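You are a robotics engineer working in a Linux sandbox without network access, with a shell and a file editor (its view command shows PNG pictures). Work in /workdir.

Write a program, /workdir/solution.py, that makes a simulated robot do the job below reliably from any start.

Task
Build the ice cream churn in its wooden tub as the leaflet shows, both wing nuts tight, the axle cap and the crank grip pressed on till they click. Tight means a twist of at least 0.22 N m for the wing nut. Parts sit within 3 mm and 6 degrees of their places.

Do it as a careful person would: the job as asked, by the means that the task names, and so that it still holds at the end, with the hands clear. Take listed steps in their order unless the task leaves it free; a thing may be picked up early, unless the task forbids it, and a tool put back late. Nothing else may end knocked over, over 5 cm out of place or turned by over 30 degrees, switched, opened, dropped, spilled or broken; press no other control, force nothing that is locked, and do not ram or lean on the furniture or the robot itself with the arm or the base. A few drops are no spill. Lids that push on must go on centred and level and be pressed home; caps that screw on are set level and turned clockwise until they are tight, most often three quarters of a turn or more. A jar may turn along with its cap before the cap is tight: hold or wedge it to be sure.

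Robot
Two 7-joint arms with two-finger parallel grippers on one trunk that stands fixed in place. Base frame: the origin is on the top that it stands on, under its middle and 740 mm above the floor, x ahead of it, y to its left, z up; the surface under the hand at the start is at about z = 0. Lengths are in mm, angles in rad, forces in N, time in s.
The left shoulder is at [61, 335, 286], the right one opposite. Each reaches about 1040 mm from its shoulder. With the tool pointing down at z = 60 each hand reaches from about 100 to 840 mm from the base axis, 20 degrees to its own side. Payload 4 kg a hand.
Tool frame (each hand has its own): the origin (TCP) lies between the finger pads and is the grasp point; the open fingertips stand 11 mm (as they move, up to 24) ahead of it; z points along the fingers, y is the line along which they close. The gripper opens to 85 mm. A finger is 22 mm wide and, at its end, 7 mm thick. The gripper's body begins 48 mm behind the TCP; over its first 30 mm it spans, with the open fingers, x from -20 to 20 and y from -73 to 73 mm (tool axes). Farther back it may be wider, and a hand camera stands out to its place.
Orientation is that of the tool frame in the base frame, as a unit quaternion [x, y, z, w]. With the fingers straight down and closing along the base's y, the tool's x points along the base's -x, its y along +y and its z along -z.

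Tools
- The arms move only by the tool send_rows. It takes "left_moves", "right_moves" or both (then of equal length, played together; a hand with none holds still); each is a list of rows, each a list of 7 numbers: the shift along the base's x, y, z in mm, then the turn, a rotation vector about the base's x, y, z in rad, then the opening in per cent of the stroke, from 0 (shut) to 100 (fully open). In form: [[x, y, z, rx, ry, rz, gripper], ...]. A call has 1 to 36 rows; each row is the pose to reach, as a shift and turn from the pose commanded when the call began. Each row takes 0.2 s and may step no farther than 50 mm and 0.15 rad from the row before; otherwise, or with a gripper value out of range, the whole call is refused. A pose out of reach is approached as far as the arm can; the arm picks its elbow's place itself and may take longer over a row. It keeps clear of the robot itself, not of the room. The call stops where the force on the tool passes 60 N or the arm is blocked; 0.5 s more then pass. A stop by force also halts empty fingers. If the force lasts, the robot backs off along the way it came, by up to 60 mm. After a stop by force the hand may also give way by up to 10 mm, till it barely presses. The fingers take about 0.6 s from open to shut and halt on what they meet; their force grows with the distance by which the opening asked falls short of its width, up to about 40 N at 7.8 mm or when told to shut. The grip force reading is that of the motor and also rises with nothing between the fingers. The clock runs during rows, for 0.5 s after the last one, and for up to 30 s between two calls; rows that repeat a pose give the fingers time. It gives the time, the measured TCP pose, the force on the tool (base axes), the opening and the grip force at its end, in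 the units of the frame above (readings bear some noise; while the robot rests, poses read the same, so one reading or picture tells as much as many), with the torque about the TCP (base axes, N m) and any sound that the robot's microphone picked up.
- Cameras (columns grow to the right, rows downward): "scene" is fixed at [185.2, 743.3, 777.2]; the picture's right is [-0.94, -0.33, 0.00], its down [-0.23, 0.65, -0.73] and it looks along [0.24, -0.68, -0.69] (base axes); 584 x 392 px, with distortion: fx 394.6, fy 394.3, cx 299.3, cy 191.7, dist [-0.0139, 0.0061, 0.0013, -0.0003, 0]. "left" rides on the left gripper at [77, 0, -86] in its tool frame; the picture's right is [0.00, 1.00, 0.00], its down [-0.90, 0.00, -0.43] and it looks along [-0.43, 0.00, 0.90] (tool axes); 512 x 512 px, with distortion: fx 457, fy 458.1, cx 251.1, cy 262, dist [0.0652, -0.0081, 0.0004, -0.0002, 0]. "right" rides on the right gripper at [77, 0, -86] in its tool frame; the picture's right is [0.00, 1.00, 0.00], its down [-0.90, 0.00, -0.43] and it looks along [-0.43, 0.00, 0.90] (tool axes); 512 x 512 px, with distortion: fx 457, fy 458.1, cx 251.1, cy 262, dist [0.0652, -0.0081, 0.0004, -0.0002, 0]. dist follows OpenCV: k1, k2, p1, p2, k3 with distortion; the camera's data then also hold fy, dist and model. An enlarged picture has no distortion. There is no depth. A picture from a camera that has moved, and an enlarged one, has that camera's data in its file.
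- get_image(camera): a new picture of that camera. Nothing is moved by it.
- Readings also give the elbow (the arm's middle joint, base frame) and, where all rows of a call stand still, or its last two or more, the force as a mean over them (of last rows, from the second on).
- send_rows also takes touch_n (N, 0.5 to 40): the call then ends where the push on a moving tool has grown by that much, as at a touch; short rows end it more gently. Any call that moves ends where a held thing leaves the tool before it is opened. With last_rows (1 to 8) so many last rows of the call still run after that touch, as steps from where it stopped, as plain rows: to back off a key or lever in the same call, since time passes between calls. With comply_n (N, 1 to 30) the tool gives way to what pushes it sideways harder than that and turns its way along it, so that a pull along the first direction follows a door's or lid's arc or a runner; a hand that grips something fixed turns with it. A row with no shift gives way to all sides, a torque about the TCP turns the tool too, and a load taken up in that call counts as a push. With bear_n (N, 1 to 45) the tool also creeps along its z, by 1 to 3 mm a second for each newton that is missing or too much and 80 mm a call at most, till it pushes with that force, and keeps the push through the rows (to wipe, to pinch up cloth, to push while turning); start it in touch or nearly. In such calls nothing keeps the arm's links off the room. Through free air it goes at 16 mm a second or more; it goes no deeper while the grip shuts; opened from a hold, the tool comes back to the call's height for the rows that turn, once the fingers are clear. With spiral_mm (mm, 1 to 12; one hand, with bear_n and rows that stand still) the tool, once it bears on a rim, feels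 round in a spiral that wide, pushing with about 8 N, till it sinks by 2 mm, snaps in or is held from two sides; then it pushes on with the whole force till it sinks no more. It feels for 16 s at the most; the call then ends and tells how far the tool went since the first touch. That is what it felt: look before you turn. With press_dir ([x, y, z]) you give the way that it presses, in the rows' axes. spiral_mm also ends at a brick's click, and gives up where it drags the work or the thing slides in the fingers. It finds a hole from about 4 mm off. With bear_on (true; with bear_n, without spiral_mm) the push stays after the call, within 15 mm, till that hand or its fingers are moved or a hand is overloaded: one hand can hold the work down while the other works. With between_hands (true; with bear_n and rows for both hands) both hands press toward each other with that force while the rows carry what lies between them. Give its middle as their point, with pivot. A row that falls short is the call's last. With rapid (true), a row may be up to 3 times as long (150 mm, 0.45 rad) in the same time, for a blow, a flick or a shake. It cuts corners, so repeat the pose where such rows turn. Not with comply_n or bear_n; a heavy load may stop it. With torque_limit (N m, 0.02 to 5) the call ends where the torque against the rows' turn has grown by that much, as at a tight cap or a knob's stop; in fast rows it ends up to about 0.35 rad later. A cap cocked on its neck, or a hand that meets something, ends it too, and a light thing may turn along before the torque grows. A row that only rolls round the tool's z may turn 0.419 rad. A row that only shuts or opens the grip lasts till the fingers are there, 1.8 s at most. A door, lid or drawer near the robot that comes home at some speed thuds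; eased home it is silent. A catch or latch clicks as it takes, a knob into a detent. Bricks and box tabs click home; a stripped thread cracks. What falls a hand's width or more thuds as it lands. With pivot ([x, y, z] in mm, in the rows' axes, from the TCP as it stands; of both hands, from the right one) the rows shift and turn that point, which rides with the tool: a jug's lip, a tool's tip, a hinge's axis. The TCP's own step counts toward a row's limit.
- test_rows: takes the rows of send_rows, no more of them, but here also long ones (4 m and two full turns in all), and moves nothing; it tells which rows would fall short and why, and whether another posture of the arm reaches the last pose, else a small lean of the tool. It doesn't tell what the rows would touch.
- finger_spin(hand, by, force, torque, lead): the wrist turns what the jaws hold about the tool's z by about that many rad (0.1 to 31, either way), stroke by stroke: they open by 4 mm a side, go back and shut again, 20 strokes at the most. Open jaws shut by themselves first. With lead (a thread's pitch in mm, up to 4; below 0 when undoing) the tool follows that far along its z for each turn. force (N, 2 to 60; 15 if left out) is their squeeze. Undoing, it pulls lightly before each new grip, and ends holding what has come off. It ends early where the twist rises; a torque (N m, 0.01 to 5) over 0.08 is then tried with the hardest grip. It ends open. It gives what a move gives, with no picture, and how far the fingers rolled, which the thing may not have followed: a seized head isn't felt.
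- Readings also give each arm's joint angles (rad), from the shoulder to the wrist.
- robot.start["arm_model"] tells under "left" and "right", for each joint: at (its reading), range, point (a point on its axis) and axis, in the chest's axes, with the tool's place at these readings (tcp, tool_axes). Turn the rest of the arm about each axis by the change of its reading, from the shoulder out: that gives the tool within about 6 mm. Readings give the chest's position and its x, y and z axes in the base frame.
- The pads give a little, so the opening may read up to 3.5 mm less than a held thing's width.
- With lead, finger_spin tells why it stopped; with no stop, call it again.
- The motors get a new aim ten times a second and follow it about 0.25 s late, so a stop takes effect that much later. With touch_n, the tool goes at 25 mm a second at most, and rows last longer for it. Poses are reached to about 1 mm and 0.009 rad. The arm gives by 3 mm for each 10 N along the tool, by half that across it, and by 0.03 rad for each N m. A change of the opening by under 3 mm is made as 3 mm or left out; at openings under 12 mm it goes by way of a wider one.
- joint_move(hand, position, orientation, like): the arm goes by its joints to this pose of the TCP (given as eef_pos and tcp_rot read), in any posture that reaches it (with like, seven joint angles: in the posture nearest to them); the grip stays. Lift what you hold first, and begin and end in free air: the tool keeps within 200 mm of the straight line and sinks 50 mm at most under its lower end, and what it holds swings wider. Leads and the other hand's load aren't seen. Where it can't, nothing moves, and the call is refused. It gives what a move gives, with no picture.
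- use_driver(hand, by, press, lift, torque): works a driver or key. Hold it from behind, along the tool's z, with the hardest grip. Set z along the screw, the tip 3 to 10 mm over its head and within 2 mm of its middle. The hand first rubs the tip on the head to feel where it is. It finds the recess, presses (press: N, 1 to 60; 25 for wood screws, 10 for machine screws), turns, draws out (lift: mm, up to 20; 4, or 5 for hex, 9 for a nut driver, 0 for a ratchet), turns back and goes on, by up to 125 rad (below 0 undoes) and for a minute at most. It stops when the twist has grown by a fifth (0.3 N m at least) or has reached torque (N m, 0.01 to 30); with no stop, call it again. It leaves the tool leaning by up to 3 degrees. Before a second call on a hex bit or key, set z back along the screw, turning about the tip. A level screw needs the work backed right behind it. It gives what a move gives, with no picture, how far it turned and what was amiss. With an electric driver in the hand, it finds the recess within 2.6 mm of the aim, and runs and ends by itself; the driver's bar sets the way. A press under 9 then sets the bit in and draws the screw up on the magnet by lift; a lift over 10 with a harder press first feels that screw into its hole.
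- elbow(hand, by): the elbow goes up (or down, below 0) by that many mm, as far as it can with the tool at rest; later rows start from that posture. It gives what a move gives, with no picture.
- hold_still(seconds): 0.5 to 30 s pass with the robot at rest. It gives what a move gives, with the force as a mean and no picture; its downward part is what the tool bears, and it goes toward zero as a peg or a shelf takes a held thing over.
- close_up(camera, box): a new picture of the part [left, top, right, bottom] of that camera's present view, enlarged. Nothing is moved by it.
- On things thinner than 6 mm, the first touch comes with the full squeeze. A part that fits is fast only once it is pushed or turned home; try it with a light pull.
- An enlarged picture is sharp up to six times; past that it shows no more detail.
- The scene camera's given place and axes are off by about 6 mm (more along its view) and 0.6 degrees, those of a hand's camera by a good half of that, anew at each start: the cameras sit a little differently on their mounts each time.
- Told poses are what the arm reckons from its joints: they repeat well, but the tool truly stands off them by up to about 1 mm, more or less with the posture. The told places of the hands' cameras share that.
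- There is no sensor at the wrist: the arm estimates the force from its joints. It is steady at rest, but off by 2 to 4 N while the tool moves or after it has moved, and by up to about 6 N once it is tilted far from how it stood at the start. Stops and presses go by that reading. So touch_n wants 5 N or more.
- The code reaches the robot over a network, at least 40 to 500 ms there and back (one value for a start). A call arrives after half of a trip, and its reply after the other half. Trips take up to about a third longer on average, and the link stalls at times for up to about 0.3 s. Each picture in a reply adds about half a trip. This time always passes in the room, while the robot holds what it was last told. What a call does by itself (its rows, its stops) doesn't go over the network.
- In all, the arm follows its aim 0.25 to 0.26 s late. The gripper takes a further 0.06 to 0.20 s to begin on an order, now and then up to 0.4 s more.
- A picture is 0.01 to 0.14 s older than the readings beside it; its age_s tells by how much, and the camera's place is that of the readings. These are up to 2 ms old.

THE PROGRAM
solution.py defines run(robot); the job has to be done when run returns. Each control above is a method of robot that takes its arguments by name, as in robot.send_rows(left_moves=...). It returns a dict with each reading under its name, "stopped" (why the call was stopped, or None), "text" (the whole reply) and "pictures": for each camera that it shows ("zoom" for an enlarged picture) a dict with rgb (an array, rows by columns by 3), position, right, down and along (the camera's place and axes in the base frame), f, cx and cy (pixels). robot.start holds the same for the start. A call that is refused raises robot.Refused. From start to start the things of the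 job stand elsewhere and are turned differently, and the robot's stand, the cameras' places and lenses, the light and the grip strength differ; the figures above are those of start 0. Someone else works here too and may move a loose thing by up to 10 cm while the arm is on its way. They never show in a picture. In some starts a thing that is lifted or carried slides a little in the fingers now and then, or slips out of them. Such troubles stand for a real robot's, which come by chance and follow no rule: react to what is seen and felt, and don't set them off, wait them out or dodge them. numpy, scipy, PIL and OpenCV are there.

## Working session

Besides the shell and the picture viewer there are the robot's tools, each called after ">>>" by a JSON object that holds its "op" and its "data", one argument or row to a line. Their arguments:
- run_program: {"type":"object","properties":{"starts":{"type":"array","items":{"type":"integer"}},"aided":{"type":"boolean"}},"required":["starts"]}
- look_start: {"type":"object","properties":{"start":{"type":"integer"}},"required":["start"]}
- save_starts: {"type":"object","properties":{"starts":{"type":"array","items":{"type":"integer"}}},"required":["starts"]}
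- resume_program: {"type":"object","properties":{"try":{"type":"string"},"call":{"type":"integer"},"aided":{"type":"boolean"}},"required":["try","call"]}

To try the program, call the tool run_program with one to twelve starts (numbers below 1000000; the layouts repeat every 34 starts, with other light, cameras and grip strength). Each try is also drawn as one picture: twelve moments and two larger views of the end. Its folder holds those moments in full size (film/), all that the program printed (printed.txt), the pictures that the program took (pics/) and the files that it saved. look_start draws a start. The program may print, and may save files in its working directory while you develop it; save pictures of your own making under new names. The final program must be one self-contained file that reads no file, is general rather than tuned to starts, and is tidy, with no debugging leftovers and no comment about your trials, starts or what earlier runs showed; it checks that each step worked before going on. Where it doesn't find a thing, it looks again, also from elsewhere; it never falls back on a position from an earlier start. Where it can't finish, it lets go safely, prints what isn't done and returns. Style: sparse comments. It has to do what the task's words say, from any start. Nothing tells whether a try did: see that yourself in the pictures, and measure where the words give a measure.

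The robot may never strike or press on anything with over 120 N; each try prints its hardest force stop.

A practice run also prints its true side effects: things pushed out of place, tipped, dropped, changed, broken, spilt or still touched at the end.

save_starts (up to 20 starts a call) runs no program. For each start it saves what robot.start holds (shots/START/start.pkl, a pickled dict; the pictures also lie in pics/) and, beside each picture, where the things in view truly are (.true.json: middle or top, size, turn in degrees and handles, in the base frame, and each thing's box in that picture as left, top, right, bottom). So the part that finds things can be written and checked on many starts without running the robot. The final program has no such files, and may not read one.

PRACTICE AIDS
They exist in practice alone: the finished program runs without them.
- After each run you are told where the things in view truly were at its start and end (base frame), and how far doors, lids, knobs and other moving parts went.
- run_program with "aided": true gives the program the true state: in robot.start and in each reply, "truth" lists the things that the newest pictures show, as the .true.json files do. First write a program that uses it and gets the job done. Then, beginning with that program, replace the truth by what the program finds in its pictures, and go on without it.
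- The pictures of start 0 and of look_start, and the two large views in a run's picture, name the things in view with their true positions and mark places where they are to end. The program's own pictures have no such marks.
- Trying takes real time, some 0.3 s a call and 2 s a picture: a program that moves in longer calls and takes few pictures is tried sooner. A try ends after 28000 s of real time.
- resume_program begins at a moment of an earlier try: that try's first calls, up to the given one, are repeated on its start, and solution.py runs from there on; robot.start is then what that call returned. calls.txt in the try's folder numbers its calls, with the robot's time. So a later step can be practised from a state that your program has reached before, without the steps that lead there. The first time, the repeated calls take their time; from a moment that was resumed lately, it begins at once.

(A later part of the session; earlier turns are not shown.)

```bash
cd /workdir; cat dev/p3_parts.py dev/p4_view.py
```

```text
def cogs(teeth, root, tip, phase=0.0):
    tooth = np.array([(root, -2.0), (tip - 2.7, -2.0), (tip, -0.8), (tip, 0.8), (tip - 2.7, 2.0), (root, 2.0)])
    return np.concatenate([tooth @ turn(Z * 2 * PI * (k + phase) / teeth)[:2, :2].T for k in range(teeth)])


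def rounded(width, depth, r):
    middles = rectangle(width - 2 * r, depth - 2 * r)
    return np.concatenate([circle(r, m, (k - 1) * PI / 2, k * PI / 2)[::12] for k, m in enumerate(middles)])


def make_block():
    s = Shape(2.5).prism(rounded(48, 22, 2.5), 0, 124, faces="b").outline(rounded(47.4, 21.4, 2.5), 123.3, rounded=True)
    for p in rectangle(46.8, 20.8):
        s.line((*p, 3), (*p, 122))
    return s.lathe([(0, 125), (7, 125), (7, 130.3), (6.3, 131), (0, 131)], rings=(2,))


def make_can():
    return Shape(3.0).lathe([(0, 0), (46, 0), (46, 128), (44.6, 128), (44.6, 2), (0, 2)], rings=(1, 2, 3))


def make_paddle():
    s = Shape(2.0).prism(rectangle(7, 7), 161, 171, faces="tv")
    s.lathe([(0, 10), (5, 10), (5, 161), (0, 161)], rings=(2,))
    s.prism(rectangle(80, 6), 0, 7, faces="t").prism(rectangle(5, 80), 0, 6, faces="t")
    for side in (1, -1):
        s.prism(rectangle(5, 5, (37.5 * side, 0)), 7, 104, faces="tv")
        for z in (30, 62, 94):
            s.prism(rectangle(30, 8, (20 * side, 0)), z - 4, z + 4, faces="")
    return s


def make_cover():
    profile = [(41, 0), (44, 0), (44, 6), (49, 6), (49, 9), (14, 9), (14, 21), (6.1, 21), (6.1, 6), (41, 6)]
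    return Shape(2.0).lathe(profile, rings=(3, 4, 5, 6, 7), walls=(5,))


def make_bridge():
    half = np.r_[circle(20, (48, 0), 0.927, PI - 0.927)[::8], circle(22, (0, 0), 0.814, PI - 0.814)[::6]]
    back = (half * (1, -1))[::-1]
    ring = np.r_[circle(16, (112, 0), -PI / 2, PI / 2)[::2], half, circle(16, (-112, 0), PI / 2, 1.5 * PI)[::2], back]
    s = Shape(2.5).prism(ring, 0, 10, [circle(4.6, (112, 0)), circle(4.6, (-112, 0)), circle(8.3)])
    s.lathe([(0, 10), (11, 10), (11, 18), (0, 18)], rings=(2,), at=(48, 0))
    return s.lathe([(0, 18), (5, 18), (5, 50), (4, 51), (0, 51)], rings=(2, 3), at=(48, 0))


def make_nut():
    s = Shape(1.0).lathe([(4.2, 0), (8, 0), (8, 10.8), (4.2, 10.8)], rings=(0, 1, 2, 3))
    wing = np.array([(7, 2), (17, 8), (19, 18), (13, 18), (7, 10)], float)
    for side in (0, PI):
        s.prism(wing, -2, 2, faces="tbv", frame=turn(Z * side) @ turn(X * PI / 2))
    return s


def make_bush():
    return Shape(1.0).lathe([(5.4, 0), (7.8, 0), (7.8, 10), (12.5, 10), (12.5, 18), (5.4, 18)], rings=(0, 1, 3, 4, 5))


def make_small_gear():
    return Shape(1.2).prism(cogs(12, 14.2, 20.5), 0, 10, [rectangle(7.8, 7.8)])


def make_large_gear():
    s = Shape(1.5).prism(cogs(20, 26.2, 32.5, 0.5), 0, 10, [circle(5.6)])
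    s.lathe([(5.6, 10), (15, 10), (15, 14), (5.6, 14)], rings=(2,))
    return s.prism(rectangle(18, 18), 14, 22, [circle(5.6)], "tv")


def make_crank():
    ring = np.r_[circle(10, (62, 0), -1.44, 1.44)[::2], circle(18, (0, 0), 1.44, 2 * PI - 1.44)[::2]]
    s = Shape(1.5).prism(ring, 0, 8, [rectangle(19.1, 19.1)])
    return s.lathe([(0, 8), (4, 8), (4, 29), (3, 30), (0, 30)], rings=(3,), at=(62, 0))


def make_cap():
    s = Shape(1.0).lathe([(5, 0), (11, 0), (11, 12), (9, 15), (0, 16), (0, 12), (5, 12)], rings=(1,), walls=(1,))
    return s.outline(circle(10.8), 13, rounded=True)


def make_grip():
    profile = [(4.3, 0), (10.5, 0), (9.5, 10), (13.5, 29), (13.2, 32), (9, 39), (0, 40), (0, 22), (4.3, 22)]
    return Shape(1.2).lathe(profile, rings=(0, 1, 5))


def make_tub():
    s = Shape(2.5)
    s.lathe([(0, 0), (90, 0), (94, 114), (84.2, 114), (82, 12), (0, 12)], rings=(2, 3), walls=())
    s.lathe([(51.3, 12), (51.3, 22.9), (48, 22.9), (47, 20.7), (47, 12)], rings=(1, 3), walls=())
    for side in (1, -1):
        at = (0, 65.8 * side)
        s.prism(rectangle(56.7, 29.3, at), 12, 75.2, [rectangle(50.2, 23.9, at)], "t")
        at = (112 * side, 0)
        s.prism(rectangle(32, 26, (108 * side, 0)), 108, 120, faces="")
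        s.lathe([(0, 120), (9, 120), (9, 159.2), (8, 160), (0, 160)], rings=(2,), at=at)
        s.lathe([(0, 160), (4, 160), (4, 178.5), (3, 180.2), (0, 180.2)], rings=(3,), at=at, walls=(1,))
    return s


def make_leaflet():
    board = shift(0, -97, 11) @ turn(X * PI / 3)
    s = Shape(8.0).prism(rectangle(420, 297, (0, 148.5)), -6, 0, faces="t", frame=board)
    return s.prism(rectangle(420, 193), 0, 4, faces="")


def make_finger():
    profile = np.array([(0, 0), (0, -70), (28, -70), (26, -45), (12, -20), (8, 0)], float)
    return Shape(4.0).prism(profile, -12, 12, faces="", frame=pose(rot=np.c_[Y, Z, X]))


def make_pads():
    """The edges of the wide open finger pads, in the tool's frame."""
    s = Shape(1.5)
    for side in (1, -1):
        s.line((-11.5, 43.15 * side, -25.5), (-11.5, 43.15 * side, 6.5)).line((-8, 42.35 * side, 9.85), (8, 42.35 * side, 9.85))
        s.line((11, 44.35 * side, -25.5), (11, 44.35 * side, 6.5)).line((11.6, 44.6 * side, -26.95), (11.6, 49.6 * side, -26.95))
    return s


class Kind:
    """A sort of part.

    period: the turn that maps it onto itself, 0 if it is round; guise: a turn that nearly does.
    clarity: how well its edges show in a close picture.
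    blob: the width and the height of its patch in a picture from above.
    tones: its colour against the table, each with how far it may stray.
    holds: pinches that can build it in; spare: pinches that can only move it about.
    falls: its directions that can point down when it rests other than upright.
    """

    def __init__(self, name, shape, period, clarity, blob, tones, holds=(), spare=(), falls=(), guise=None):
        self.name, self.shape, self.period, self.clarity, self.blob = name, shape, period, clarity, blob
        self.tones = {"red": (0.01, 0.06), "blue": (-0.02, 0.07), **tones}
        self.holds, self.spare = list(holds), list(spare)
        self.rests = [np.eye(4)] + [shape.grounded(turn(swing(down + 1e-6 * X, -Z))) for down in falls]
        self.turns = [turn(Z * a) for a in np.arange(0, 6.28, period or PI / 12)]
        self.guises = [turn(Z * a) for a in np.arange(guise, period - 0.01, guise)] if guise else []


# The middle of a pinch, the heading of its closing line, the width there, and how far the fingertips go past it.
Pinch = collections.namedtuple("Pinch", "middle heading width depth")


def all_round(middle, width, depth, count=8):
    return [Pinch(middle, k * PI / count, width, depth) for k in range(count)]


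RED = dict(red=(0.85, 0.25), blue=(-0.05, 0.15))
STEEL = dict(busy=(1, 0.4))
TUB = Kind("tub", make_tub(), PI, 0.75, (170, 70), dict(bright=(-0.6, 0.5), red=(0.19, 0.08), blue=(-0.23, 0.1)))
LEAFLET = Kind("leaflet", make_leaflet(), 2 * PI, 0.85, (300, 130), {})
BLOCK = Kind("freezer block", make_block(), PI, 0.75, (45, 85), dict(red=(-0.5, 0.2), blue=(0.3, 0.13)),
             holds=[Pinch((0, 0, 116), PI / 2, 22, 9), Pinch((0, 0, 116), 0, 48, 9)],
             spare=[Pinch((0, 0, 85), PI / 2, 22, 9), Pinch((0, 0, 85), 0, 48, 9)], falls=[Y, X])
CAN = Kind("cream can", make_can(), 0, 0.58, (90, 110), dict(bright=(-0.8, 0.45)),
           holds=[Pinch((44.6, 0, 116), 0, 4, 12)], falls=[X])
PADDLE = Kind("paddle", make_paddle(), PI, 0.5, (70, 60), STEEL, holds=all_round((0, 0, 148), 10, 13, 4),
              spare=all_round((0, 0, 125), 10, 9), guise=PI / 2,
              falls=[(0.39, 0.9, 0.2), (0.39, -0.9, 0.2), (0.7, 0.7, 0), (0.7, -0.7, 0)])
COVER = Kind("cover", make_cover(), 0, 0.6, (95, 9), dict(bright=(0.03, 0.25), red=(-0.1, 0.04), blue=(0.03, 0.04)),
             holds=[Pinch((0, 0, 16), 0, 28, 5.2)], spare=[Pinch((0, 0, 24), 0, 28, 8.5)], falls=[Z])
BRIDGE = Kind("bridge", make_bridge(), 2 * PI, 0.82, (130, 10), RED, holds=[Pinch((0, 0, 5), PI / 2, 34, 3.0)],
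              spare=all_round((48, 0, 38), 10, 12), falls=[(0.04, 0.94, 0.35), (0.04, -0.94, 0.35)], guise=PI)
NUT = Kind("wing nut", make_nut(), PI, 0.5, (22, 9), STEEL, holds=[Pinch((0, 0, 6), PI / 2 - 0.3, 16, 3.5)],
           spare=[Pinch((0, 0, 6), PI / 2 + 0.3, 16, 3.5), Pinch((0, 0, 15), 0, 38, 9)], falls=[(0, 0.77, 0.64), Y, Z])
BUSH = Kind("bush", make_bush(), 0, 0.75, (25, 15), dict(red=(0.22, 0.12), blue=(-0.7, 0.3)),
            holds=[Pinch((0, 0, 14), 0, 25, 2.5)], falls=[Z, (0.9, 0, -0.43)])
SMALL_GEAR = Kind("small gear", make_small_gear(), PI / 2, 0.55, (38, 9), dict(red=(0.21, 0.1), blue=(-0.9, 0.3)),
                  holds=[Pinch((0, 0, 5), k * PI / 12, 40, 3.3) for k in (1, 3, 5)], guise=PI / 6)
LARGE_GEAR = Kind("large gear", make_large_gear(), PI / 2, 0.55, (60, 11),
                  dict(bright=(0.35, 0.4), blue=(-0.08, 0.12), busy=(1, 0.5)), holds=[Pinch((0, 0, 18), 0, 18, 2.8)],
                  spare=all_round((0, 0, 5), 64, 3.3, 5), falls=[Z, (0.46, 0, 0.89)], guise=PI / 10)
CRANK = Kind("crank", make_crank(), 2 * PI, 0.82, (55, 8), RED, holds=[Pinch((0, 0, 4), PI / 2, 36, 2.4)],
             spare=all_round((62, 0, 21), 8, 9), falls=[(0.12, 0.95, 0.28), (0.12, -0.95, 0.28), (-0.27, 0, 0.96)])
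CAP = Kind("axle cap", make_cap(), 0, 0.7, (22, 12), dict(bright=(-0.95, 0.3)),
           holds=[Pinch((0, 0, 9), 0, 22, 5)], falls=[Z, X])
GRIP = Kind("crank grip", make_grip(), 0, 0.7, (30, 14), dict(red=(0.19, 0.07), blue=(-0.33, 0.09)),
            holds=[Pinch((0, 0, 29), 0, 27, 9)], falls=[(0.99, 0, -0.1)])
FINGER, PADS = make_finger(), make_pads()


class Thing:
    """One part: its pose where that is known, and its seat in the tub once it is built in."""

    def __init__(self, kind):
        self.kind, self.shape, self.name = kind, kind.shape, kind.name
        self.T = self.seat = None

    @property
    def middle(self):
        return apply(self.T, self.shape.box.mean(0))

    def surroundings(self, margin):
        points = apply(self.T, self.shape.sparse)
        return np.concatenate([points + margin * way(a) for a in np.arange(4) * PI / 2])

# ---------------------------------------------------------------- pictures

class Camera:
    """What a pinhole camera at pose T can see past the things that block it."""

    def __init__(self, T, f, centre, size, blockers):
        self.T, self.f, self.centre, self.size, self.blockers = T, f, np.array(centre), np.array(size), blockers

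    @property
    def eye(self):
        return self.T[:3, 3]

    def depth(self, points):
        return (points - self.eye) @ self.T[:3, 2]

    def project(self, points):
        q = (points - self.eye) @ self.T[:3, :3]
        return self.centre + self.f * q[..., :2] / np.maximum(q[..., 2:], 1.0)

    def inside(self, uv, margin=6):
        return ((uv > margin) & (uv < self.size - 1 - margin)).all(-1)

    def on_plane(self, uv, z):
        uv = np.asarray(uv, float)
        ray = np.concatenate([(uv - self.centre) / self.f, np.ones_like(uv[..., :1])], -1) @ self.T[:3, :3].T
        return self.eye + ray * ((z - self.eye[2]) / np.minimum(ray[..., 2:], -0.02))

    def scale(self, point):
        """Pixels per mm at a point."""
        return self.f / max(self.depth(point), 1.0)

    def sees(self, points, others=()):
        seen = self.inside(self.project(points))
        for shape, T in [*self.blockers, *others]:
            back = inv(T)
            seen[seen] = ~shape.hides(apply(back, points[seen]), apply(back, self.eye))
        return seen

    def edges_of(self, shape, T, others=(), most=1000):
        """The edge samples of a shape at pose T that should be in sight."""
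        rows = shape.samples(apply(inv(T), self.eye))
        rows = rows[::len(rows) // most + 1]
        p = apply(T, rows[:, :3])
        across = np.linalg.norm(np.cross(rows[:, 3:6] @ T[:3, :3].T, unit(p - self.eye)), axis=1)
        return rows[self.sees(p, [(shape, T), *others]) & (across > 0.3)]

    def trace(self, rows, T):
        """Pixels of edge samples, and the normals of the edges there."""
        p = apply(T, rows[:, :3])
        uv = self.project(p)
        t = unit(self.project(p + 0.1 * rows[:, 3:6] @ T[:3, :3].T) - uv)
        return uv, np.c_[t[:, 1], -t[:, 0]]


class View(Camera):
    """A picture without distortion, and the camera that took it."""

    def __init__(self, picture, T, blockers):
        self.rgb = picture["rgb"]
        super().__init__(T, picture["f"], (picture["cx"], picture["cy"]), self.rgb.shape[1::-1], blockers)
        if "dist" in picture:
            lens, plain = (np.array([[self.f, 0, self.centre[0]], [0, fy, self.centre[1]], [0, 0, 1]])
                           for fy in (picture["fy"], self.f))
            dist = np.array(picture["dist"], float)
            maps = cv2.initUndistortRectifyMap(lens, dist, None, plain, self.rgb.shape[1::-1], cv2.CV_32FC1)
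            self.rgb = cv2.remap(self.rgb, *maps, cv2.INTER_CUBIC, borderMode=cv2.BORDER_REPLICATE)
        self.log = cv2.GaussianBlur(np.log(self.rgb.astype(np.float32) + 20), (0, 0), 0.8)
        gx, gy = (cv2.Sobel(self.log, cv2.CV_32F, *d, scale=1 / 8) for d in ((1, 0), (0, 1)))
        a, b, c = (gx * gx).sum(2), (gy * gy).sum(2), (gx * gy).sum(2)
        self.energy = a + b
        self.faint = float(np.clip(3 * np.sqrt(np.percentile(self.energy, 35)), 0.012, 0.04))
        self.fields = {0: np.dstack([a - b, 2 * c]) / (self.energy + self.faint ** 2)[..., None]}

    def tones(self):
        """How much brighter, redder, bluer and busier than the bare table each pixel is."""
        r, g, b = self.log.transpose(2, 0, 1)
        tones = np.dstack([(r + g + b) / 3, r - g, b - g])
        small = cv2.resize(tones, (48, 48), interpolation=cv2.INTER_AREA)
        usual = np.median(small[:36].reshape(-1, 3), 0)
        table = np.clip(median_filter(small, (17, 17, 1)), usual - (0.35, 0.06, 0.06), usual + (0.35, 0.06, 0.06))
        bright, red, blue = np.float32(tones - cv2.resize(cv2.blur(table, (5, 5)), r.shape[::-1])).transpose(2, 0, 1)
        busy = cv2.GaussianBlur(self.energy / (self.energy + 0.04 ** 2), (0, 0), 1.5)
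        return dict(bright=np.clip(bright, -0.95, 0.35), red=red, blue=blue, busy=busy)

    def pick(self, image, uv):
        uv = uv.astype(np.float32)
        return cv2.remap(image, uv[..., 0], uv[..., 1], cv2.INTER_LINEAR, borderMode=cv2.BORDER_REPLICATE)

    def find_edges(self, uv, normal, reach):
        """Offset to the clearest edge near each pixel along its normal, and that edge's strength."""
        s = np.arange(-np.ceil(reach) - 2, np.ceil(reach) + 2.1, 0.5)
        line = uv[:, None] + normal[:, None] * s[:, None]
        side = np.c_[-normal[:, 1], normal[:, 0]][:, None]
        colour = sum(self.pick(self.log, line + k * side) for k in (-1.5, 0, 1.5)) / 3
        slope = np.linalg.norm(colour[:, 4:] - colour[:, :-4], axis=2) / 2
        s = s[3:-3]
        before, here, after = slope[:, :-2], slope[:, 1:-1], slope[:, 2:]
        merit = np.sqrt(here) * np.exp(-0.5 * (s / (0.7 * reach)) ** 2) * ((here >= before) & (here > after))
        k = merit.argmax(1)
        i = np.arange(len(k))
        bend = np.minimum(before[i, k] - 2 * here[i, k] + after[i, k], -1e-9)
        offset = s[k] + np.clip(0.25 * (before[i, k] - after[i, k]) / bend, -0.5, 0.5)
        return offset, here[i, k] * (merit[i, k] > 0)

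    def measure(self, rows, T, reach):
        """For each edge sample: its place, the shift that moves it across its edge, its miss and its weight."""
        p = apply(T, rows[:, :3])
        uv, normal = self.trace(rows, T)
        scale = self.scale(p.mean(0))
        offset, strength = self.find_edges(uv, normal, max(reach * scale, 1.5))
        slope = np.stack([((self.project(p + 0.01 * e) - uv) * normal).sum(1) / 0.01 for e in np.eye(3)], 1)
        weight = strength ** 2 / (strength ** 2 + self.faint ** 2) * self.inside(uv)
        return p, slope / scale, offset / scale, weight

    def field(self, blur):
        """Edge direction at each pixel (as the doubled angle), faint edges counting less."""
        blur = max(0.5, round(2 * blur) / 2)
        if blur not in self.fields:
            self.fields[blur] = cv2.GaussianBlur(self.fields[0], (0, 0), blur)
        return self.fields[blur]

    def agreement(self, uv, normal, blur):
        """How well the picture has edges at these pixels with these normals, from -1 to 1."""
        found = self.pick(self.field(blur), uv)
        doubled = np.c_[normal[:, 0] ** 2 - normal[:, 1] ** 2, 2 * normal[:, 0] * normal[:, 1]]
        return (found * doubled).sum(2).mean(1)

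    def score(self, shape, T, others=(), slack=0.15):
        rows = self.edges_of(shape, T, others)
        if len(rows) < 12:
            return 0.0
        uv, normal = self.trace(rows, T)
        return float(self.agreement(uv[None], normal, slack * self.scale(T[:3, 3]))[0])


def twist_columns(frame, points, slope):
    """How the misses change with a small shift and turn in the given frame."""
    local = slope @ frame[:3, :3]
    return np.c_[local, np.cross(apply(inv(frame), points), local)]


def robust_step(A, miss, weight, sigma, state, reach):
    """A least-squares step that ignores outliers and is drawn toward a zero state."""
    step, prior = np.zeros(len(sigma)), 1 / np.maximum(sigma, 1e-7) ** 2
    for width in (2, 1, 0.5, 0.35):
        w = weight / (1 + ((miss - A @ step) / (width * reach)) ** 2) ** 2
        step = np.linalg.solve(A.T @ (A * w[:, None]) + np.diag(prior), A.T @ (w * miss) - prior * state)
    return step


def refine(views, shape, T, sigma, reach=3.0, others=(), frame=None):
    """Fits a pose to the edges in some pictures; sigma tells how free it is in the frame's six ways."""
    frame = pose(T[:3, 3]) if frame is None else frame
    state, fitted, edges = np.zeros(6), T, None
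    for k, span in enumerate(np.geomspace(reach, max(0.6, 1.2 / views[0].scale(T[:3, 3])), 6)):
        edges = edges if k % 3 else [view.edges_of(shape, fitted, others) for view in views]
        found = [view.measure(rows, fitted, span) for view, rows in zip(views, edges) if len(rows) >= 12]
        if not found:
            return T
        p, slope, miss, weight = map(np.concatenate, zip(*found))
        weight *= EDGE_TRUST * len(found) / len(p)
        state += robust_step(twist_columns(frame, p, slope), miss, weight, np.array(sigma, float), state, span)
        fitted = frame @ nudge(state) @ inv(frame) @ T
    return fitted


def pad_offset(views, tools):
    """Roughly how far a camera sits from its told place, going by the open fingers in its pictures."""
    offsets, scores = np.mgrid[-11:12, -11:12, -15:16:3].reshape(3, -1).T, 0
    for view, tool in zip(views, tools):
        uv = view.project(apply(tool, PADS.edges[:, :3]) - (offsets @ view.T[:3, :3].T)[:, None])
        scores += view.agreement(uv, view.trace(PADS.edges, tool)[1], 2.0)
    return offsets[scores.argmax()]


def calibrate(views, tools, T, others):
    """The error of a camera's mount, and the tub's pose, from several pictures of the tub and the open fingers."""
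    count, told, frame = len(views), [view.T for view in views], pose(T[:3, 3])
    sigma = np.r_[ON_TABLE, [5] * 3, [0.007] * 3, [0.1] * 3 * count]
    state = np.r_[np.zeros(6), pad_offset(views, tools), np.zeros(3 + 3 * count)]
    views[1].T = told[1] @ nudge(state[6:12])
    T = search(views[1], TUB.shape, turn(Z * (yaw_of(T) - 0.1)), 0.2, T[:3, 3], 18, others)[1]
    for span in (9, 7, 5, 4, 3, 2, 1.5, 1, 0.8, 0.8):
        tub, blocks = frame @ nudge(state[:6]) @ inv(frame) @ T, []
        for k, (view, tool) in enumerate(zip(views, tools)):
            view.T = pose(state[12:].reshape(-1, 3)[k]) @ told[k] @ nudge(state[6:12])
            for rows, at, afar in ((view.edges_of(TUB.shape, tub, others), tub, 1), (PADS.edges, tool, 0)):
                p, slope, miss, weight = view.measure(rows, at, span if afar else min(span / 2, 1.2))
                jitter = np.kron(np.eye(count)[k], -slope)
                columns = np.c_[afar * twist_columns(frame, p, slope), -twist_columns(view.T, p, slope), afar * jitter]
                blocks.append((columns, miss, weight * 10 * EDGE_TRUST / len(p)))
        state += robust_step(*map(np.concatenate, zip(*blocks)), sigma, state, span)
    return nudge(state[6:12]), frame @ nudge(state[:6]) @ inv(frame) @ T


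def best_shift(view, shape, T, radius, step, others=()):
    """Slides a pose over the table to where the picture's edges agree best with it."""
    rows = view.edges_of(shape, T, others, most=170)
    if len(rows) < 15:
        return -1.0, T
    span = np.arange(-radius, radius + step / 2, step)
    shifts = raised([p for p in itertools.product(span, span) if norm(p) < radius + step / 2], 0)
    uv = view.project(apply(T, rows[:, :3]) + shifts[:, None])
    scores = view.agreement(uv, view.trace(rows, T)[1], 0.5 * step * view.scale(T[:3, 3]))
    return scores.max() * len(rows) / (len(rows) + 10), pose(shifts[scores.argmax()]) @ T


def search(view, shape, rest, period, centre, radius, others=()):
    """The best fit of a shape that rests near a point, turned any way about the upright."""
    middle = apply(rest, shape.sparse.mean(0)) * (1, 1, 0)
    extent = np.linalg.norm((apply(rest, shape.sparse) - middle)[:, :2], axis=1).max()
    finest = max(0.8, 1.3 / view.scale(centre))
    step = max(radius / 5, finest)
    yaws = np.linspace(0, period, int(period * extent / step / 2) + 1, endpoint=False)
    poses = [flat(*centre[:2], yaw) @ pose(-middle) @ rest for yaw in yaws]
    found = [best_shift(view, shape, T, radius, step) for T in poses]
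    while step > 1.5 * finest:
        radius, step = step, max(step / 2.5, finest)
        yaws = np.array([0, -2, 2][:3 if period else 1]) * step / extent
        poses = [T for _, T in sorted(found, key=lambda f: -f[0])[:4]]
        poses = [about(apply(T, shape.sparse.mean(0)), Z * yaw) @ T for T in poses for yaw in yaws]
        found = [best_shift(view, shape, T, radius, step) for T in poses]
    poses = [T for _, T in sorted(found, key=lambda f: -f[0])[:2]]
    poses = [refine([view], shape, T, (20, 20, 0, 0, 0, bool(period)), 2 * step, others) for T in poses]
    return max(((view.score(shape, T, others), T) for T in poses), key=lambda f: f[0])


def pinpoint(view, shape, T, point, yaws, others):
    """The score and pose of a small feature that lies within a few mm of where it is expected."""
    poses = [about(point, Z * yaw) @ T for yaw in yaws]
    T = max((best_shift(view, shape, T, 4.0, 0.3, others) for T in poses), key=lambda found: found[0])[1]
    T = refine([view], shape, T, (1, 1, 0, 0, 0, 0.05 * (len(yaws) > 1)), 0.6, others, pose(point))
    return view.score(shape, T, others), T


def patches(view, kind, free, most, height):
    """Places at this height where the picture has a patch of this kind's colour and size."""
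    like = np.exp(-0.5 * sum(((view.tones[name] - tone) / spread) ** 2 for name, (tone, spread) in kind.tones.items())) * free
    width = kind.blob[0]
    sigma = 0.3 * width * view.scale(view.on_plane(np.array(like.shape) / 2, height))
    shrink = max(1, int(sigma / 2.5))
    like = cv2.resize(like, None, fx=1 / shrink, fy=1 / shrink, interpolation=cv2.INTER_AREA)
    inner, outer = (cv2.GaussianBlur(like, (0, 0), k * sigma / shrink) for k in (1, 2.2))
    if width < 35:
        r = int(3 * sigma / shrink) + 1
        outer = (outer + cv2.dilate(inner, cv2.circle(np.zeros((2 * r + 1,) * 2, np.uint8), (r, r), r, 1))) / 2
    response = inner - outer
    j, i = np.nonzero((response == cv2.dilate(response, np.ones((7, 7)))) & (response > 0.03))
    order = np.argsort(-response[j, i])[:most]
    return view.on_plane((np.c_[i, j][order] + 0.5) * shrink - 0.5, height)


def uncovered(view, scenery, balls):
    """The pixels that show neither the fingers nor any of these things and balls."""
    free = np.ones(view.rgb.shape[:2], np.uint8)
    for ball in balls[view.depth(balls[:, :3]) > 2 * balls[:, 3]]:
        u, v = view.project(ball[:3])
        cv2.circle(free, (int(u), int(v)), int(0.85 * ball[3] * view.scale(ball[:3])), 0, -1)
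    for shape, T in [*view.blockers, *scenery]:
        points = apply(T, shape.sparse)
        if view.depth(points).min() > 5:
            hull = cv2.convexHull(np.clip(view.project(points), -5000, 5000).astype(np.int32))
            cv2.fillConvexPoly(free, hull, 0)
    return cv2.erode(free, np.ones((5, 5), np.uint8))


def locate(view, kind, rest, centre, radius, others=()):
    """The score and pose of a part that rests near a point."""
    upright = abs(rest[2, 2]) > 0.99
    score, T = search(view, kind.shape, rest, kind.period if upright else 2 * PI, centre, radius, others)
    guises = [refine([view], kind.shape, T @ guise, ON_TABLE, 2.0, others) for guise in kind.guises if upright]
    score, T = max([(score, T)] + [(view.score(kind.shape, T, others), T) for T in guises], key=lambda f: f[0])
    return score * min(1.0, 1.25 * view.sees(apply(T, kind.shape.sparse), others).mean()), T


EDGE_TRUST = 300.0
ON_TABLE = (20, 20, 0, 0, 0, 1)
```

```bash
cd /workdir; cat dev/p5_arm.py dev/p6_rig.py
```

```text
# ---------------------------------------------------------------- the arms

class Arm:
    """Kinematics of one arm, which works with its elbow straight up."""

    def __init__(self, hand, start):
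        model = start["arm_model"][hand]
        chest = pose(start["chest position"], np.transpose(start["chest axes"]))
        self.points = apply(chest, model["point"])
        self.axes = unit(model["axis"]) @ chest[:3, :3].T
        self.tool = chest @ pose(model["tcp"], Rotation.from_matrix(np.transpose(model["tool_axes"])).as_matrix())
        for k in reversed(range(7)):
            back = self.joint(k, -model["at"][k])
            self.points[k + 1:] = apply(back, self.points[k + 1:])
            self.axes[k + 1:] = self.axes[k + 1:] @ back[:3, :3].T
            self.tool = back @ self.tool
        self.low, self.high = np.transpose(model["range"]) + np.outer((1, -1), JOINT_MARGINS)
        self.root = flat(*self.points[0, :2], heading(self.axes[1]) - PI / 2, self.points[1, 2])
        self.signs = np.sign((self.axes @ self.root[:3, :3])[range(7), (2, 1, 2, 1, 2, 1, 2)])
        self.upper, self.fore, self.reach = np.diff([*self.points[1::2, 2], self.tool[2, 3]])
        self.offset = apply(inv(self.root), self.tool[:3, 3])[1]

    def joint(self, k, angle):
        T = turn(self.axes[k] * angle)
        T[:3, 3] = self.points[k] - T[:3, :3] @ self.points[k]
        return T

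    def place(self, q):
        """The tool's pose, and where shoulder, elbow and wrist are."""
        T, bends = np.eye(4), []
        for k in range(7):
            T = T @ self.joint(k, q[k])
            if k % 2:
                bends.append(apply(T, self.points[k]))
        return T @ self.tool, bends

    def solve(self, T):
        """The joint angles that put the tool at T, or None."""
        x, y, z = apply(inv(self.root), T[:3, 3] - self.reach * T[:3, 2])
        out = np.sqrt(max(x * x + y * y - self.offset ** 2, 0))
        cos = (out * out + z * z - self.upper ** 2 - self.fore ** 2) / (2 * self.upper * self.fore)
        if out < 80 or abs(cos) > 1:
            return None
        bearing, elbow = np.arctan2(y, x) - np.arctan2(self.offset, out), np.arccos(cos)
        lean = np.arctan2(out, z) - np.arctan2(self.fore * np.sin(elbow), self.upper + self.fore * cos)
        forearm = self.root @ turn(Z * bearing) @ turn(Y * (lean + elbow))
        R = forearm[:3, :3].T @ T[:3, :3] @ self.tool[:3, :3].T @ self.root[:3, :3]
        s = 1 if R[0, 2] > -0.3 * abs(R[1, 2]) else -1
        wrist = np.arctan2(s * R[1, 2], s * R[0, 2]), s * np.arccos(min(R[2, 2], 1)), np.arctan2(s * R[2, 1], -s * R[2, 0])
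        q = self.signs * (bearing, lean, 0, elbow, *wrist)
        return q if (q > self.low).all() and (q < self.high).all() and abs(q[5]) > 0.2 else None


JOINT_MARGINS = (0.1, 0.1, 0.1, 0.1, 0.1, 0.08, 0.2)

def other(hand):
    return HANDS[hand == "left"]


def finger_tip(width):
    """How far the fingertips stand ahead of the TCP at this opening."""
    return np.sqrt(57.15 ** 2 - (width / 2 - 4.9) ** 2) - 32.44


@functools.cache
def gripper_balls(width):
    """Balls (x, y, z, radius) in the tool frame that fill the gripper, its camera and the wrist."""
    half, tip = width / 2, finger_tip(width)
    finger = [(x, half + 3.5, tip - back, 4) for x in (-7.5, 0, 7.5) for back in (4, 11, 18)]
    finger += [(x, half + out, tip - back, r) for x in (-6, 6) for out, back, r in ((6, 26, 7), (10, 35, 10))]
    finger += [(0, half + 15, tip - 48, 16), (0, 42 + half / 3, -64, 18), (0, 24, -68, 21), (0, 20, -100, 38)]
    body = [(0, 0, -68, 21), (75, 0, -95, 28), (45, 0, -110, 28), (0, 0, -135, 42), (0, 0, -185, 78), (0, 0, -260, 50)]
    return np.r_[finger, np.multiply(finger, (1, -1, 1, 1)), body]


def moved_balls(T, balls):
    return np.c_[apply(T, balls[:, :3]), balls[:, 3]]


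def strung(a, b, r, count):
    return raised(np.linspace(a, b, count), r)


TRUNK = np.r_[strung((0, 0, 0), (0, 0, 70), 50, 4), strung((-90, 0, 110), (50, 0, 110), 38, 7),
              strung((-50, 0, 130), (-150, 0, 850), 28, 26), [(-170, 0, 950, 110)]]
FOLDED = np.array([0, -0.3, 0, 0.5, 0, 1.2, 0])
STROKE = 85.2


class Rig:
    """The two arms, moved clear of all that is known to stand in the room."""

    def __init__(self, robot):
        self.robot, self.now, self.tools = robot, {}, {}
        self.note(robot.start)
        self.arms = {h: Arm(h, robot.start) for h in HANDS}
        self.lens = {h: robot.start["pictures"][h] for h in HANDS}
        self.told_mount = {h: inv(self.tool(h)) @ pose(p["position"], self.axes_of(p)) for h, p in self.lens.items()}
        self.mount = dict(self.told_mount)
        self.opening = {h: STROKE for h in HANDS}
        columns = [strung(a.root[:3, 3] * (1, 1, 0), a.root[:3, 3], 56, 8) for a in self.arms.values()]
        idle = {h: np.r_[self.arm_balls(h, FOLDED), strung(*self.arms[h].place(FOLDED)[1][:2], 66, 10)] for h in HANDS}
        self.fixed = {h: np.concatenate([TRUNK, *columns, idle[other(h)]]) for h in HANDS}
        self.folded = set()
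        self.things = []
        self.wall = None
        self.aimed = {h: self.tool(h)[:3, 3] for h in HANDS}
        self.hand, self.heard = HANDS[0], ""
        self.held = self.hold = self.squeezed = None

    def call(self, name, **arguments):
        try:
            reply = getattr(self.robot, name)(**arguments)
        except self.robot.Refused as refusal:
            raise Trouble(f"{name} was refused: {refusal}")
        self.note(reply)
        self.heard += str(reply.get("heard") or "")
        if self.held and (self.width(self.hand) < 0.45 * self.squeezed or "left the tool" in (reply["stopped"] or "")):
            part, self.held = self.held, None
            part.T = self.load
            raise Lost(f"the {part.name} left the fingers")
        return reply

    def note(self, reply):
        self.now = reply
        for hand in HANDS:
            self.tools[hand] = pose(reply[hand + "_eef_pos"], Rotation.from_quat(reply[hand + "_tcp_rot"]).as_matrix())

    def tool(self, hand):
        return self.tools[hand]

    def joints(self, hand):
        return np.array(self.now[hand + "_joint angles"])

    def width(self, hand):
        return self.now[hand + "_grip_width"]

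    def push(self, hand):
        return self.now[hand + "_wrist_force"][2]

    def twist(self, hand):
        return self.now[hand + "_ft_torque"][2]

    @staticmethod
    def axes_of(picture):
        return Rotation.from_matrix(np.c_[picture["right"], picture["down"], picture["along"]]).as_matrix()

    @property
    def load(self):
        """The pose of the held part."""
        return self.tool(self.hand) @ self.hold

    def scenery(self, *but):
        """Shapes and poses of all known things that are not in the hand."""
        return [(t.shape, t.T) for t in self.things if t.T is not None and t is not self.held and t not in but]

    def clearance(self, hand, balls, but=(), floor=0.0):
        """The least distance of these balls from the room, the trunk and the other arm."""
        centres, radii = balls[:, :3], balls[:, 3]
        gap = min((centres[:, 2] - radii).min() - floor, 60.0)
        if self.wall is not None:
            gap = min(gap, (-apply(inv(self.wall), centres)[:, 1] - radii).min())
        fixed = self.fixed[hand]
        gap = min(gap, (cdist(centres, fixed[:, :3]) - radii[:, None] - fixed[:, 3]).min())
        for shape, T in self.scenery(*but):
            local = apply(inv(T), centres)
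            near = np.linalg.norm(local - np.clip(local, *shape.box), axis=1) - radii < gap
            if near.any():
                gap = min(gap, (shape.tree.query(local[near])[0] - radii[near]).min())
        return gap

    def arm_balls(self, hand, q, opening=STROKE):
        T, (shoulder, elbow, wrist) = self.arms[hand].place(q)
        links = strung((shoulder + elbow) / 2, elbow, 58, 5), strung(elbow, wrist, 56, 7)
        return np.concatenate([*links, moved_balls(T, gripper_balls(round(opening)))])

    def way_clearance(self, hand, stops):
        """The least clearance of the arm and its load between these postures."""
        balls = []
        for a, b in zip(stops, stops[1:] + stops[-1:]):
            count = int(abs(b - a) @ (40, 40, 25, 30, 15, 15, 5)) + 1
            for q in np.linspace(a, b, count, endpoint=False):
                balls.append(self.arm_balls(hand, q, max(self.width(hand), self.opening[hand])))
                if self.held:
                    balls.append(raised(apply(self.arms[hand].place(q)[0] @ self.hold, self.held.shape.sparse), 3))
        return self.clearance(hand, np.concatenate(balls))

    def can_pass(self, hand, tools, gap):
        """Whether the arm can go straight from one of these poses to the next."""
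        stops = [self.arms[hand].solve(T) for T in tools]
        if any(q is None for q in stops) or any(abs(a - b).max() > 1.5 for a, b in zip(stops, stops[1:])):
            return False
        return self.way_clearance(hand, stops) > gap

    def lifted(self, hand, q, level):
        """A posture with the tool higher up and, if need be, nearer."""
        arm = self.arms[hand]
        T = arm.place(q)[0]
        inward = way(heading(arm.root[:3, 3] - T[:3, 3]))
        for back in (0, 30, 60, 100, 150, 220):
            higher = arm.solve(pose(inward * back + Z * max(level - T[2, 3], 0)) @ T)
            if higher is not None and abs(higher - q).max() < 1.6:
                return higher
        return q

    def route(self, hand, start, goal):
        """The lowest way between two postures that keeps well clear."""
        wanted = min(30, *(self.way_clearance(hand, [q]) - 3 for q in (start, goal)))
        low = min(self.arms[hand].place(q)[0][2, 3] for q in (start, goal))
        best = -np.inf, None
        for rise in (0, 50, 100, 160, 230, 320, 420):
            stops = [self.lifted(hand, q, low + rise) for q in (start, goal) if self.arms[hand].place(q)[0][2, 3] < low + rise]
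            stops = [start, *stops, goal]
            gap = self.way_clearance(hand, stops)
            if gap >= wanted:
                return stops
            best = max(best, (gap, stops), key=lambda option: option[0])
        if best[0] < min(wanted, 5):
            raise Trouble("there is no clear way")
        return best[1]

    def swing_to(self, hand, goal):
        """A joint move, in as many pieces as keep the tool near a straight line."""
        arm, start = self.arms[hand], self.joints(hand)
        path = np.array([arm.place(q)[0][:3, 3] for q in np.linspace(start, goal, 9)])
        stray = np.linalg.norm(path - np.linspace(path[0], path[-1], 9), axis=1).max()
        if stray > 130 or path[:, 2].min() < path[[0, -1], 2].min() - 25:
            self.swing_to(hand, (start + goal) / 2)
            return self.swing_to(hand, goal)
        T = arm.place(goal)[0]
        quaternion = Rotation.from_matrix(T[:3, :3]).as_quat()
        self.aimed[hand] = T[:3, 3]
        self.call("joint_move", hand=hand, position=T[:3, 3].tolist(), orientation=quaternion.tolist(), like=goal.tolist())
        self.check_move()

    def check_move(self):
        if self.now["stopped"]:
            raise Trouble(f"the arm stopped: {self.now['stopped']}")

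    def go(self, hand, goal):
        for q in self.route(hand, self.joints(hand), goal)[1:]:
            if abs(q - self.joints(hand)).max() > 0.004:
                self.swing_to(hand, q)

    def fold(self, hand):
        if hand not in self.folded:
            self.go(hand, np.r_[FOLDED[:6], np.clip(self.joints(hand)[6], -2.8, 2.8)])
            self.folded.add(hand)

    def travel(self, hand, T):
        """Takes the tool to T through free air, with the other arm folded away."""
        goal = self.arms[hand].solve(T)
        if goal is None:
            raise Trouble("a pose is out of reach")
        self.fold(other(hand))
        self.folded.discard(hand)
        self.hand = hand
        self.go(hand, goal)

    def rows(self, hand, rows, **options):
        """Plays rows of shifts and turns, and keeps count of the commanded position."""
        percent = float(np.clip(100 * self.opening[hand] / STROKE, 0, 100))
        origin, step = self.aimed[hand], np.array(rows[-1][:3], float)
        self.call("send_rows", **{hand + "_moves": [[*map(float, row), percent] for row in rows]}, **options)
        if self.now["stopped"]:
            step = unit(step) * (unit(step) @ (self.tool(hand)[:3, 3] - origin))
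        self.aimed[hand] = origin + step

    def glide(self, hand, T, pace=25.0, **options):
        """Takes the tool to T along a straight line; of the arm's present miss, half is taken to last."""
        here = self.tool(hand)
        origin = here[:3, 3] + np.clip((self.aimed[hand] - here[:3, 3]) / 2, -1.2, 1.2)
        step = np.r_[T[:3, 3] - origin, rotvec(T @ inv(here))]
        count = min(int(max(norm(step[:3]) / pace, norm(step[3:]) / 0.12)) + 1, 36)
        self.rows(hand, np.linspace(0, step, count + 1)[1:], **options)

    def roll(self, hand, angle, pace, rise=0.0, **options):
        """Turns the tool about the upright."""
        self.rows(hand, np.linspace(0, (0, 0, rise, 0, 0, angle), int(abs(angle) / pace) + 2)[1:], **options)

    def set_fingers(self, hand, opening):
        self.opening[hand] = opening
        self.rows(hand, np.zeros((1, 6)))

    def lift_clear(self, hand):
        """Raises the hand and its load straight up till they are clear of all things, as far as the arm reaches."""
        start = goal = self.tool(hand)
        for rise in (10, 20, 30, 50, 80, 110, 140, 170, 200):
            q = self.arms[hand].solve(shift(z=rise) @ start)
            if q is None:
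                break
            goal = shift(z=rise) @ start
            if rise >= 30 and self.way_clearance(hand, [q]) > 9:
                break
        self.glide(hand, goal, pace=10, touch_n=20)
        self.check_move()

    def camera_at(self, hand, tool):
        """The hand's camera as it would see from this tool pose."""
        lens, width = self.lens[hand], self.width(hand)
        blockers = [(FINGER, tool @ turn(Z * a) @ shift(0, width / 2, finger_tip(width))) for a in (0, PI)]
        return Camera(tool @ self.mount[hand], lens["f"], (lens["cx"], lens["cy"]), lens["rgb"].shape[1::-1], blockers)

    def view(self, hand, around=None):
        """A picture from the hand's camera, enlarged round the given points if there are any."""
        if around is None:
            picture = self.robot.get_image(camera=hand)["pictures"][hand]
        else:
            camera = self.camera_at(hand, self.tool(hand))
            full = camera.size.min()
            uv = np.clip(camera.project(around), 0, full)
            side = int(np.clip(1.15 * np.ptp(uv, axis=0).max() + 20, full / 5, full))
            left, top = (int(c) for c in np.clip((uv.min(0) + uv.max(0) - side) / 2, 0, full - side))
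            picture = self.robot.close_up(camera=hand, box=[left, top, left + side, top + side])["pictures"]["zoom"]
        # The camera's axes are told with more digits than the tool's.
        self.tools[hand] = pose(self.tool(hand)[:3, 3], self.axes_of(picture) @ self.told_mount[hand][:3, :3].T)
        camera = self.camera_at(hand, self.tool(hand))
        return View(picture, camera.T, camera.blockers)

    def vantage(self, hand, eye, target, roll=0.0):
        """The tool pose that looks from eye to target, with the picture's top away from the arm's base."""
        along = unit(np.subtract(target, eye))
        right = unit(np.cross(along, way(heading(eye - self.arms[hand].root[:3, 3]) + roll)))
        return pose(eye, np.c_[right, np.cross(along, right), along]) @ inv(self.mount[hand])
```

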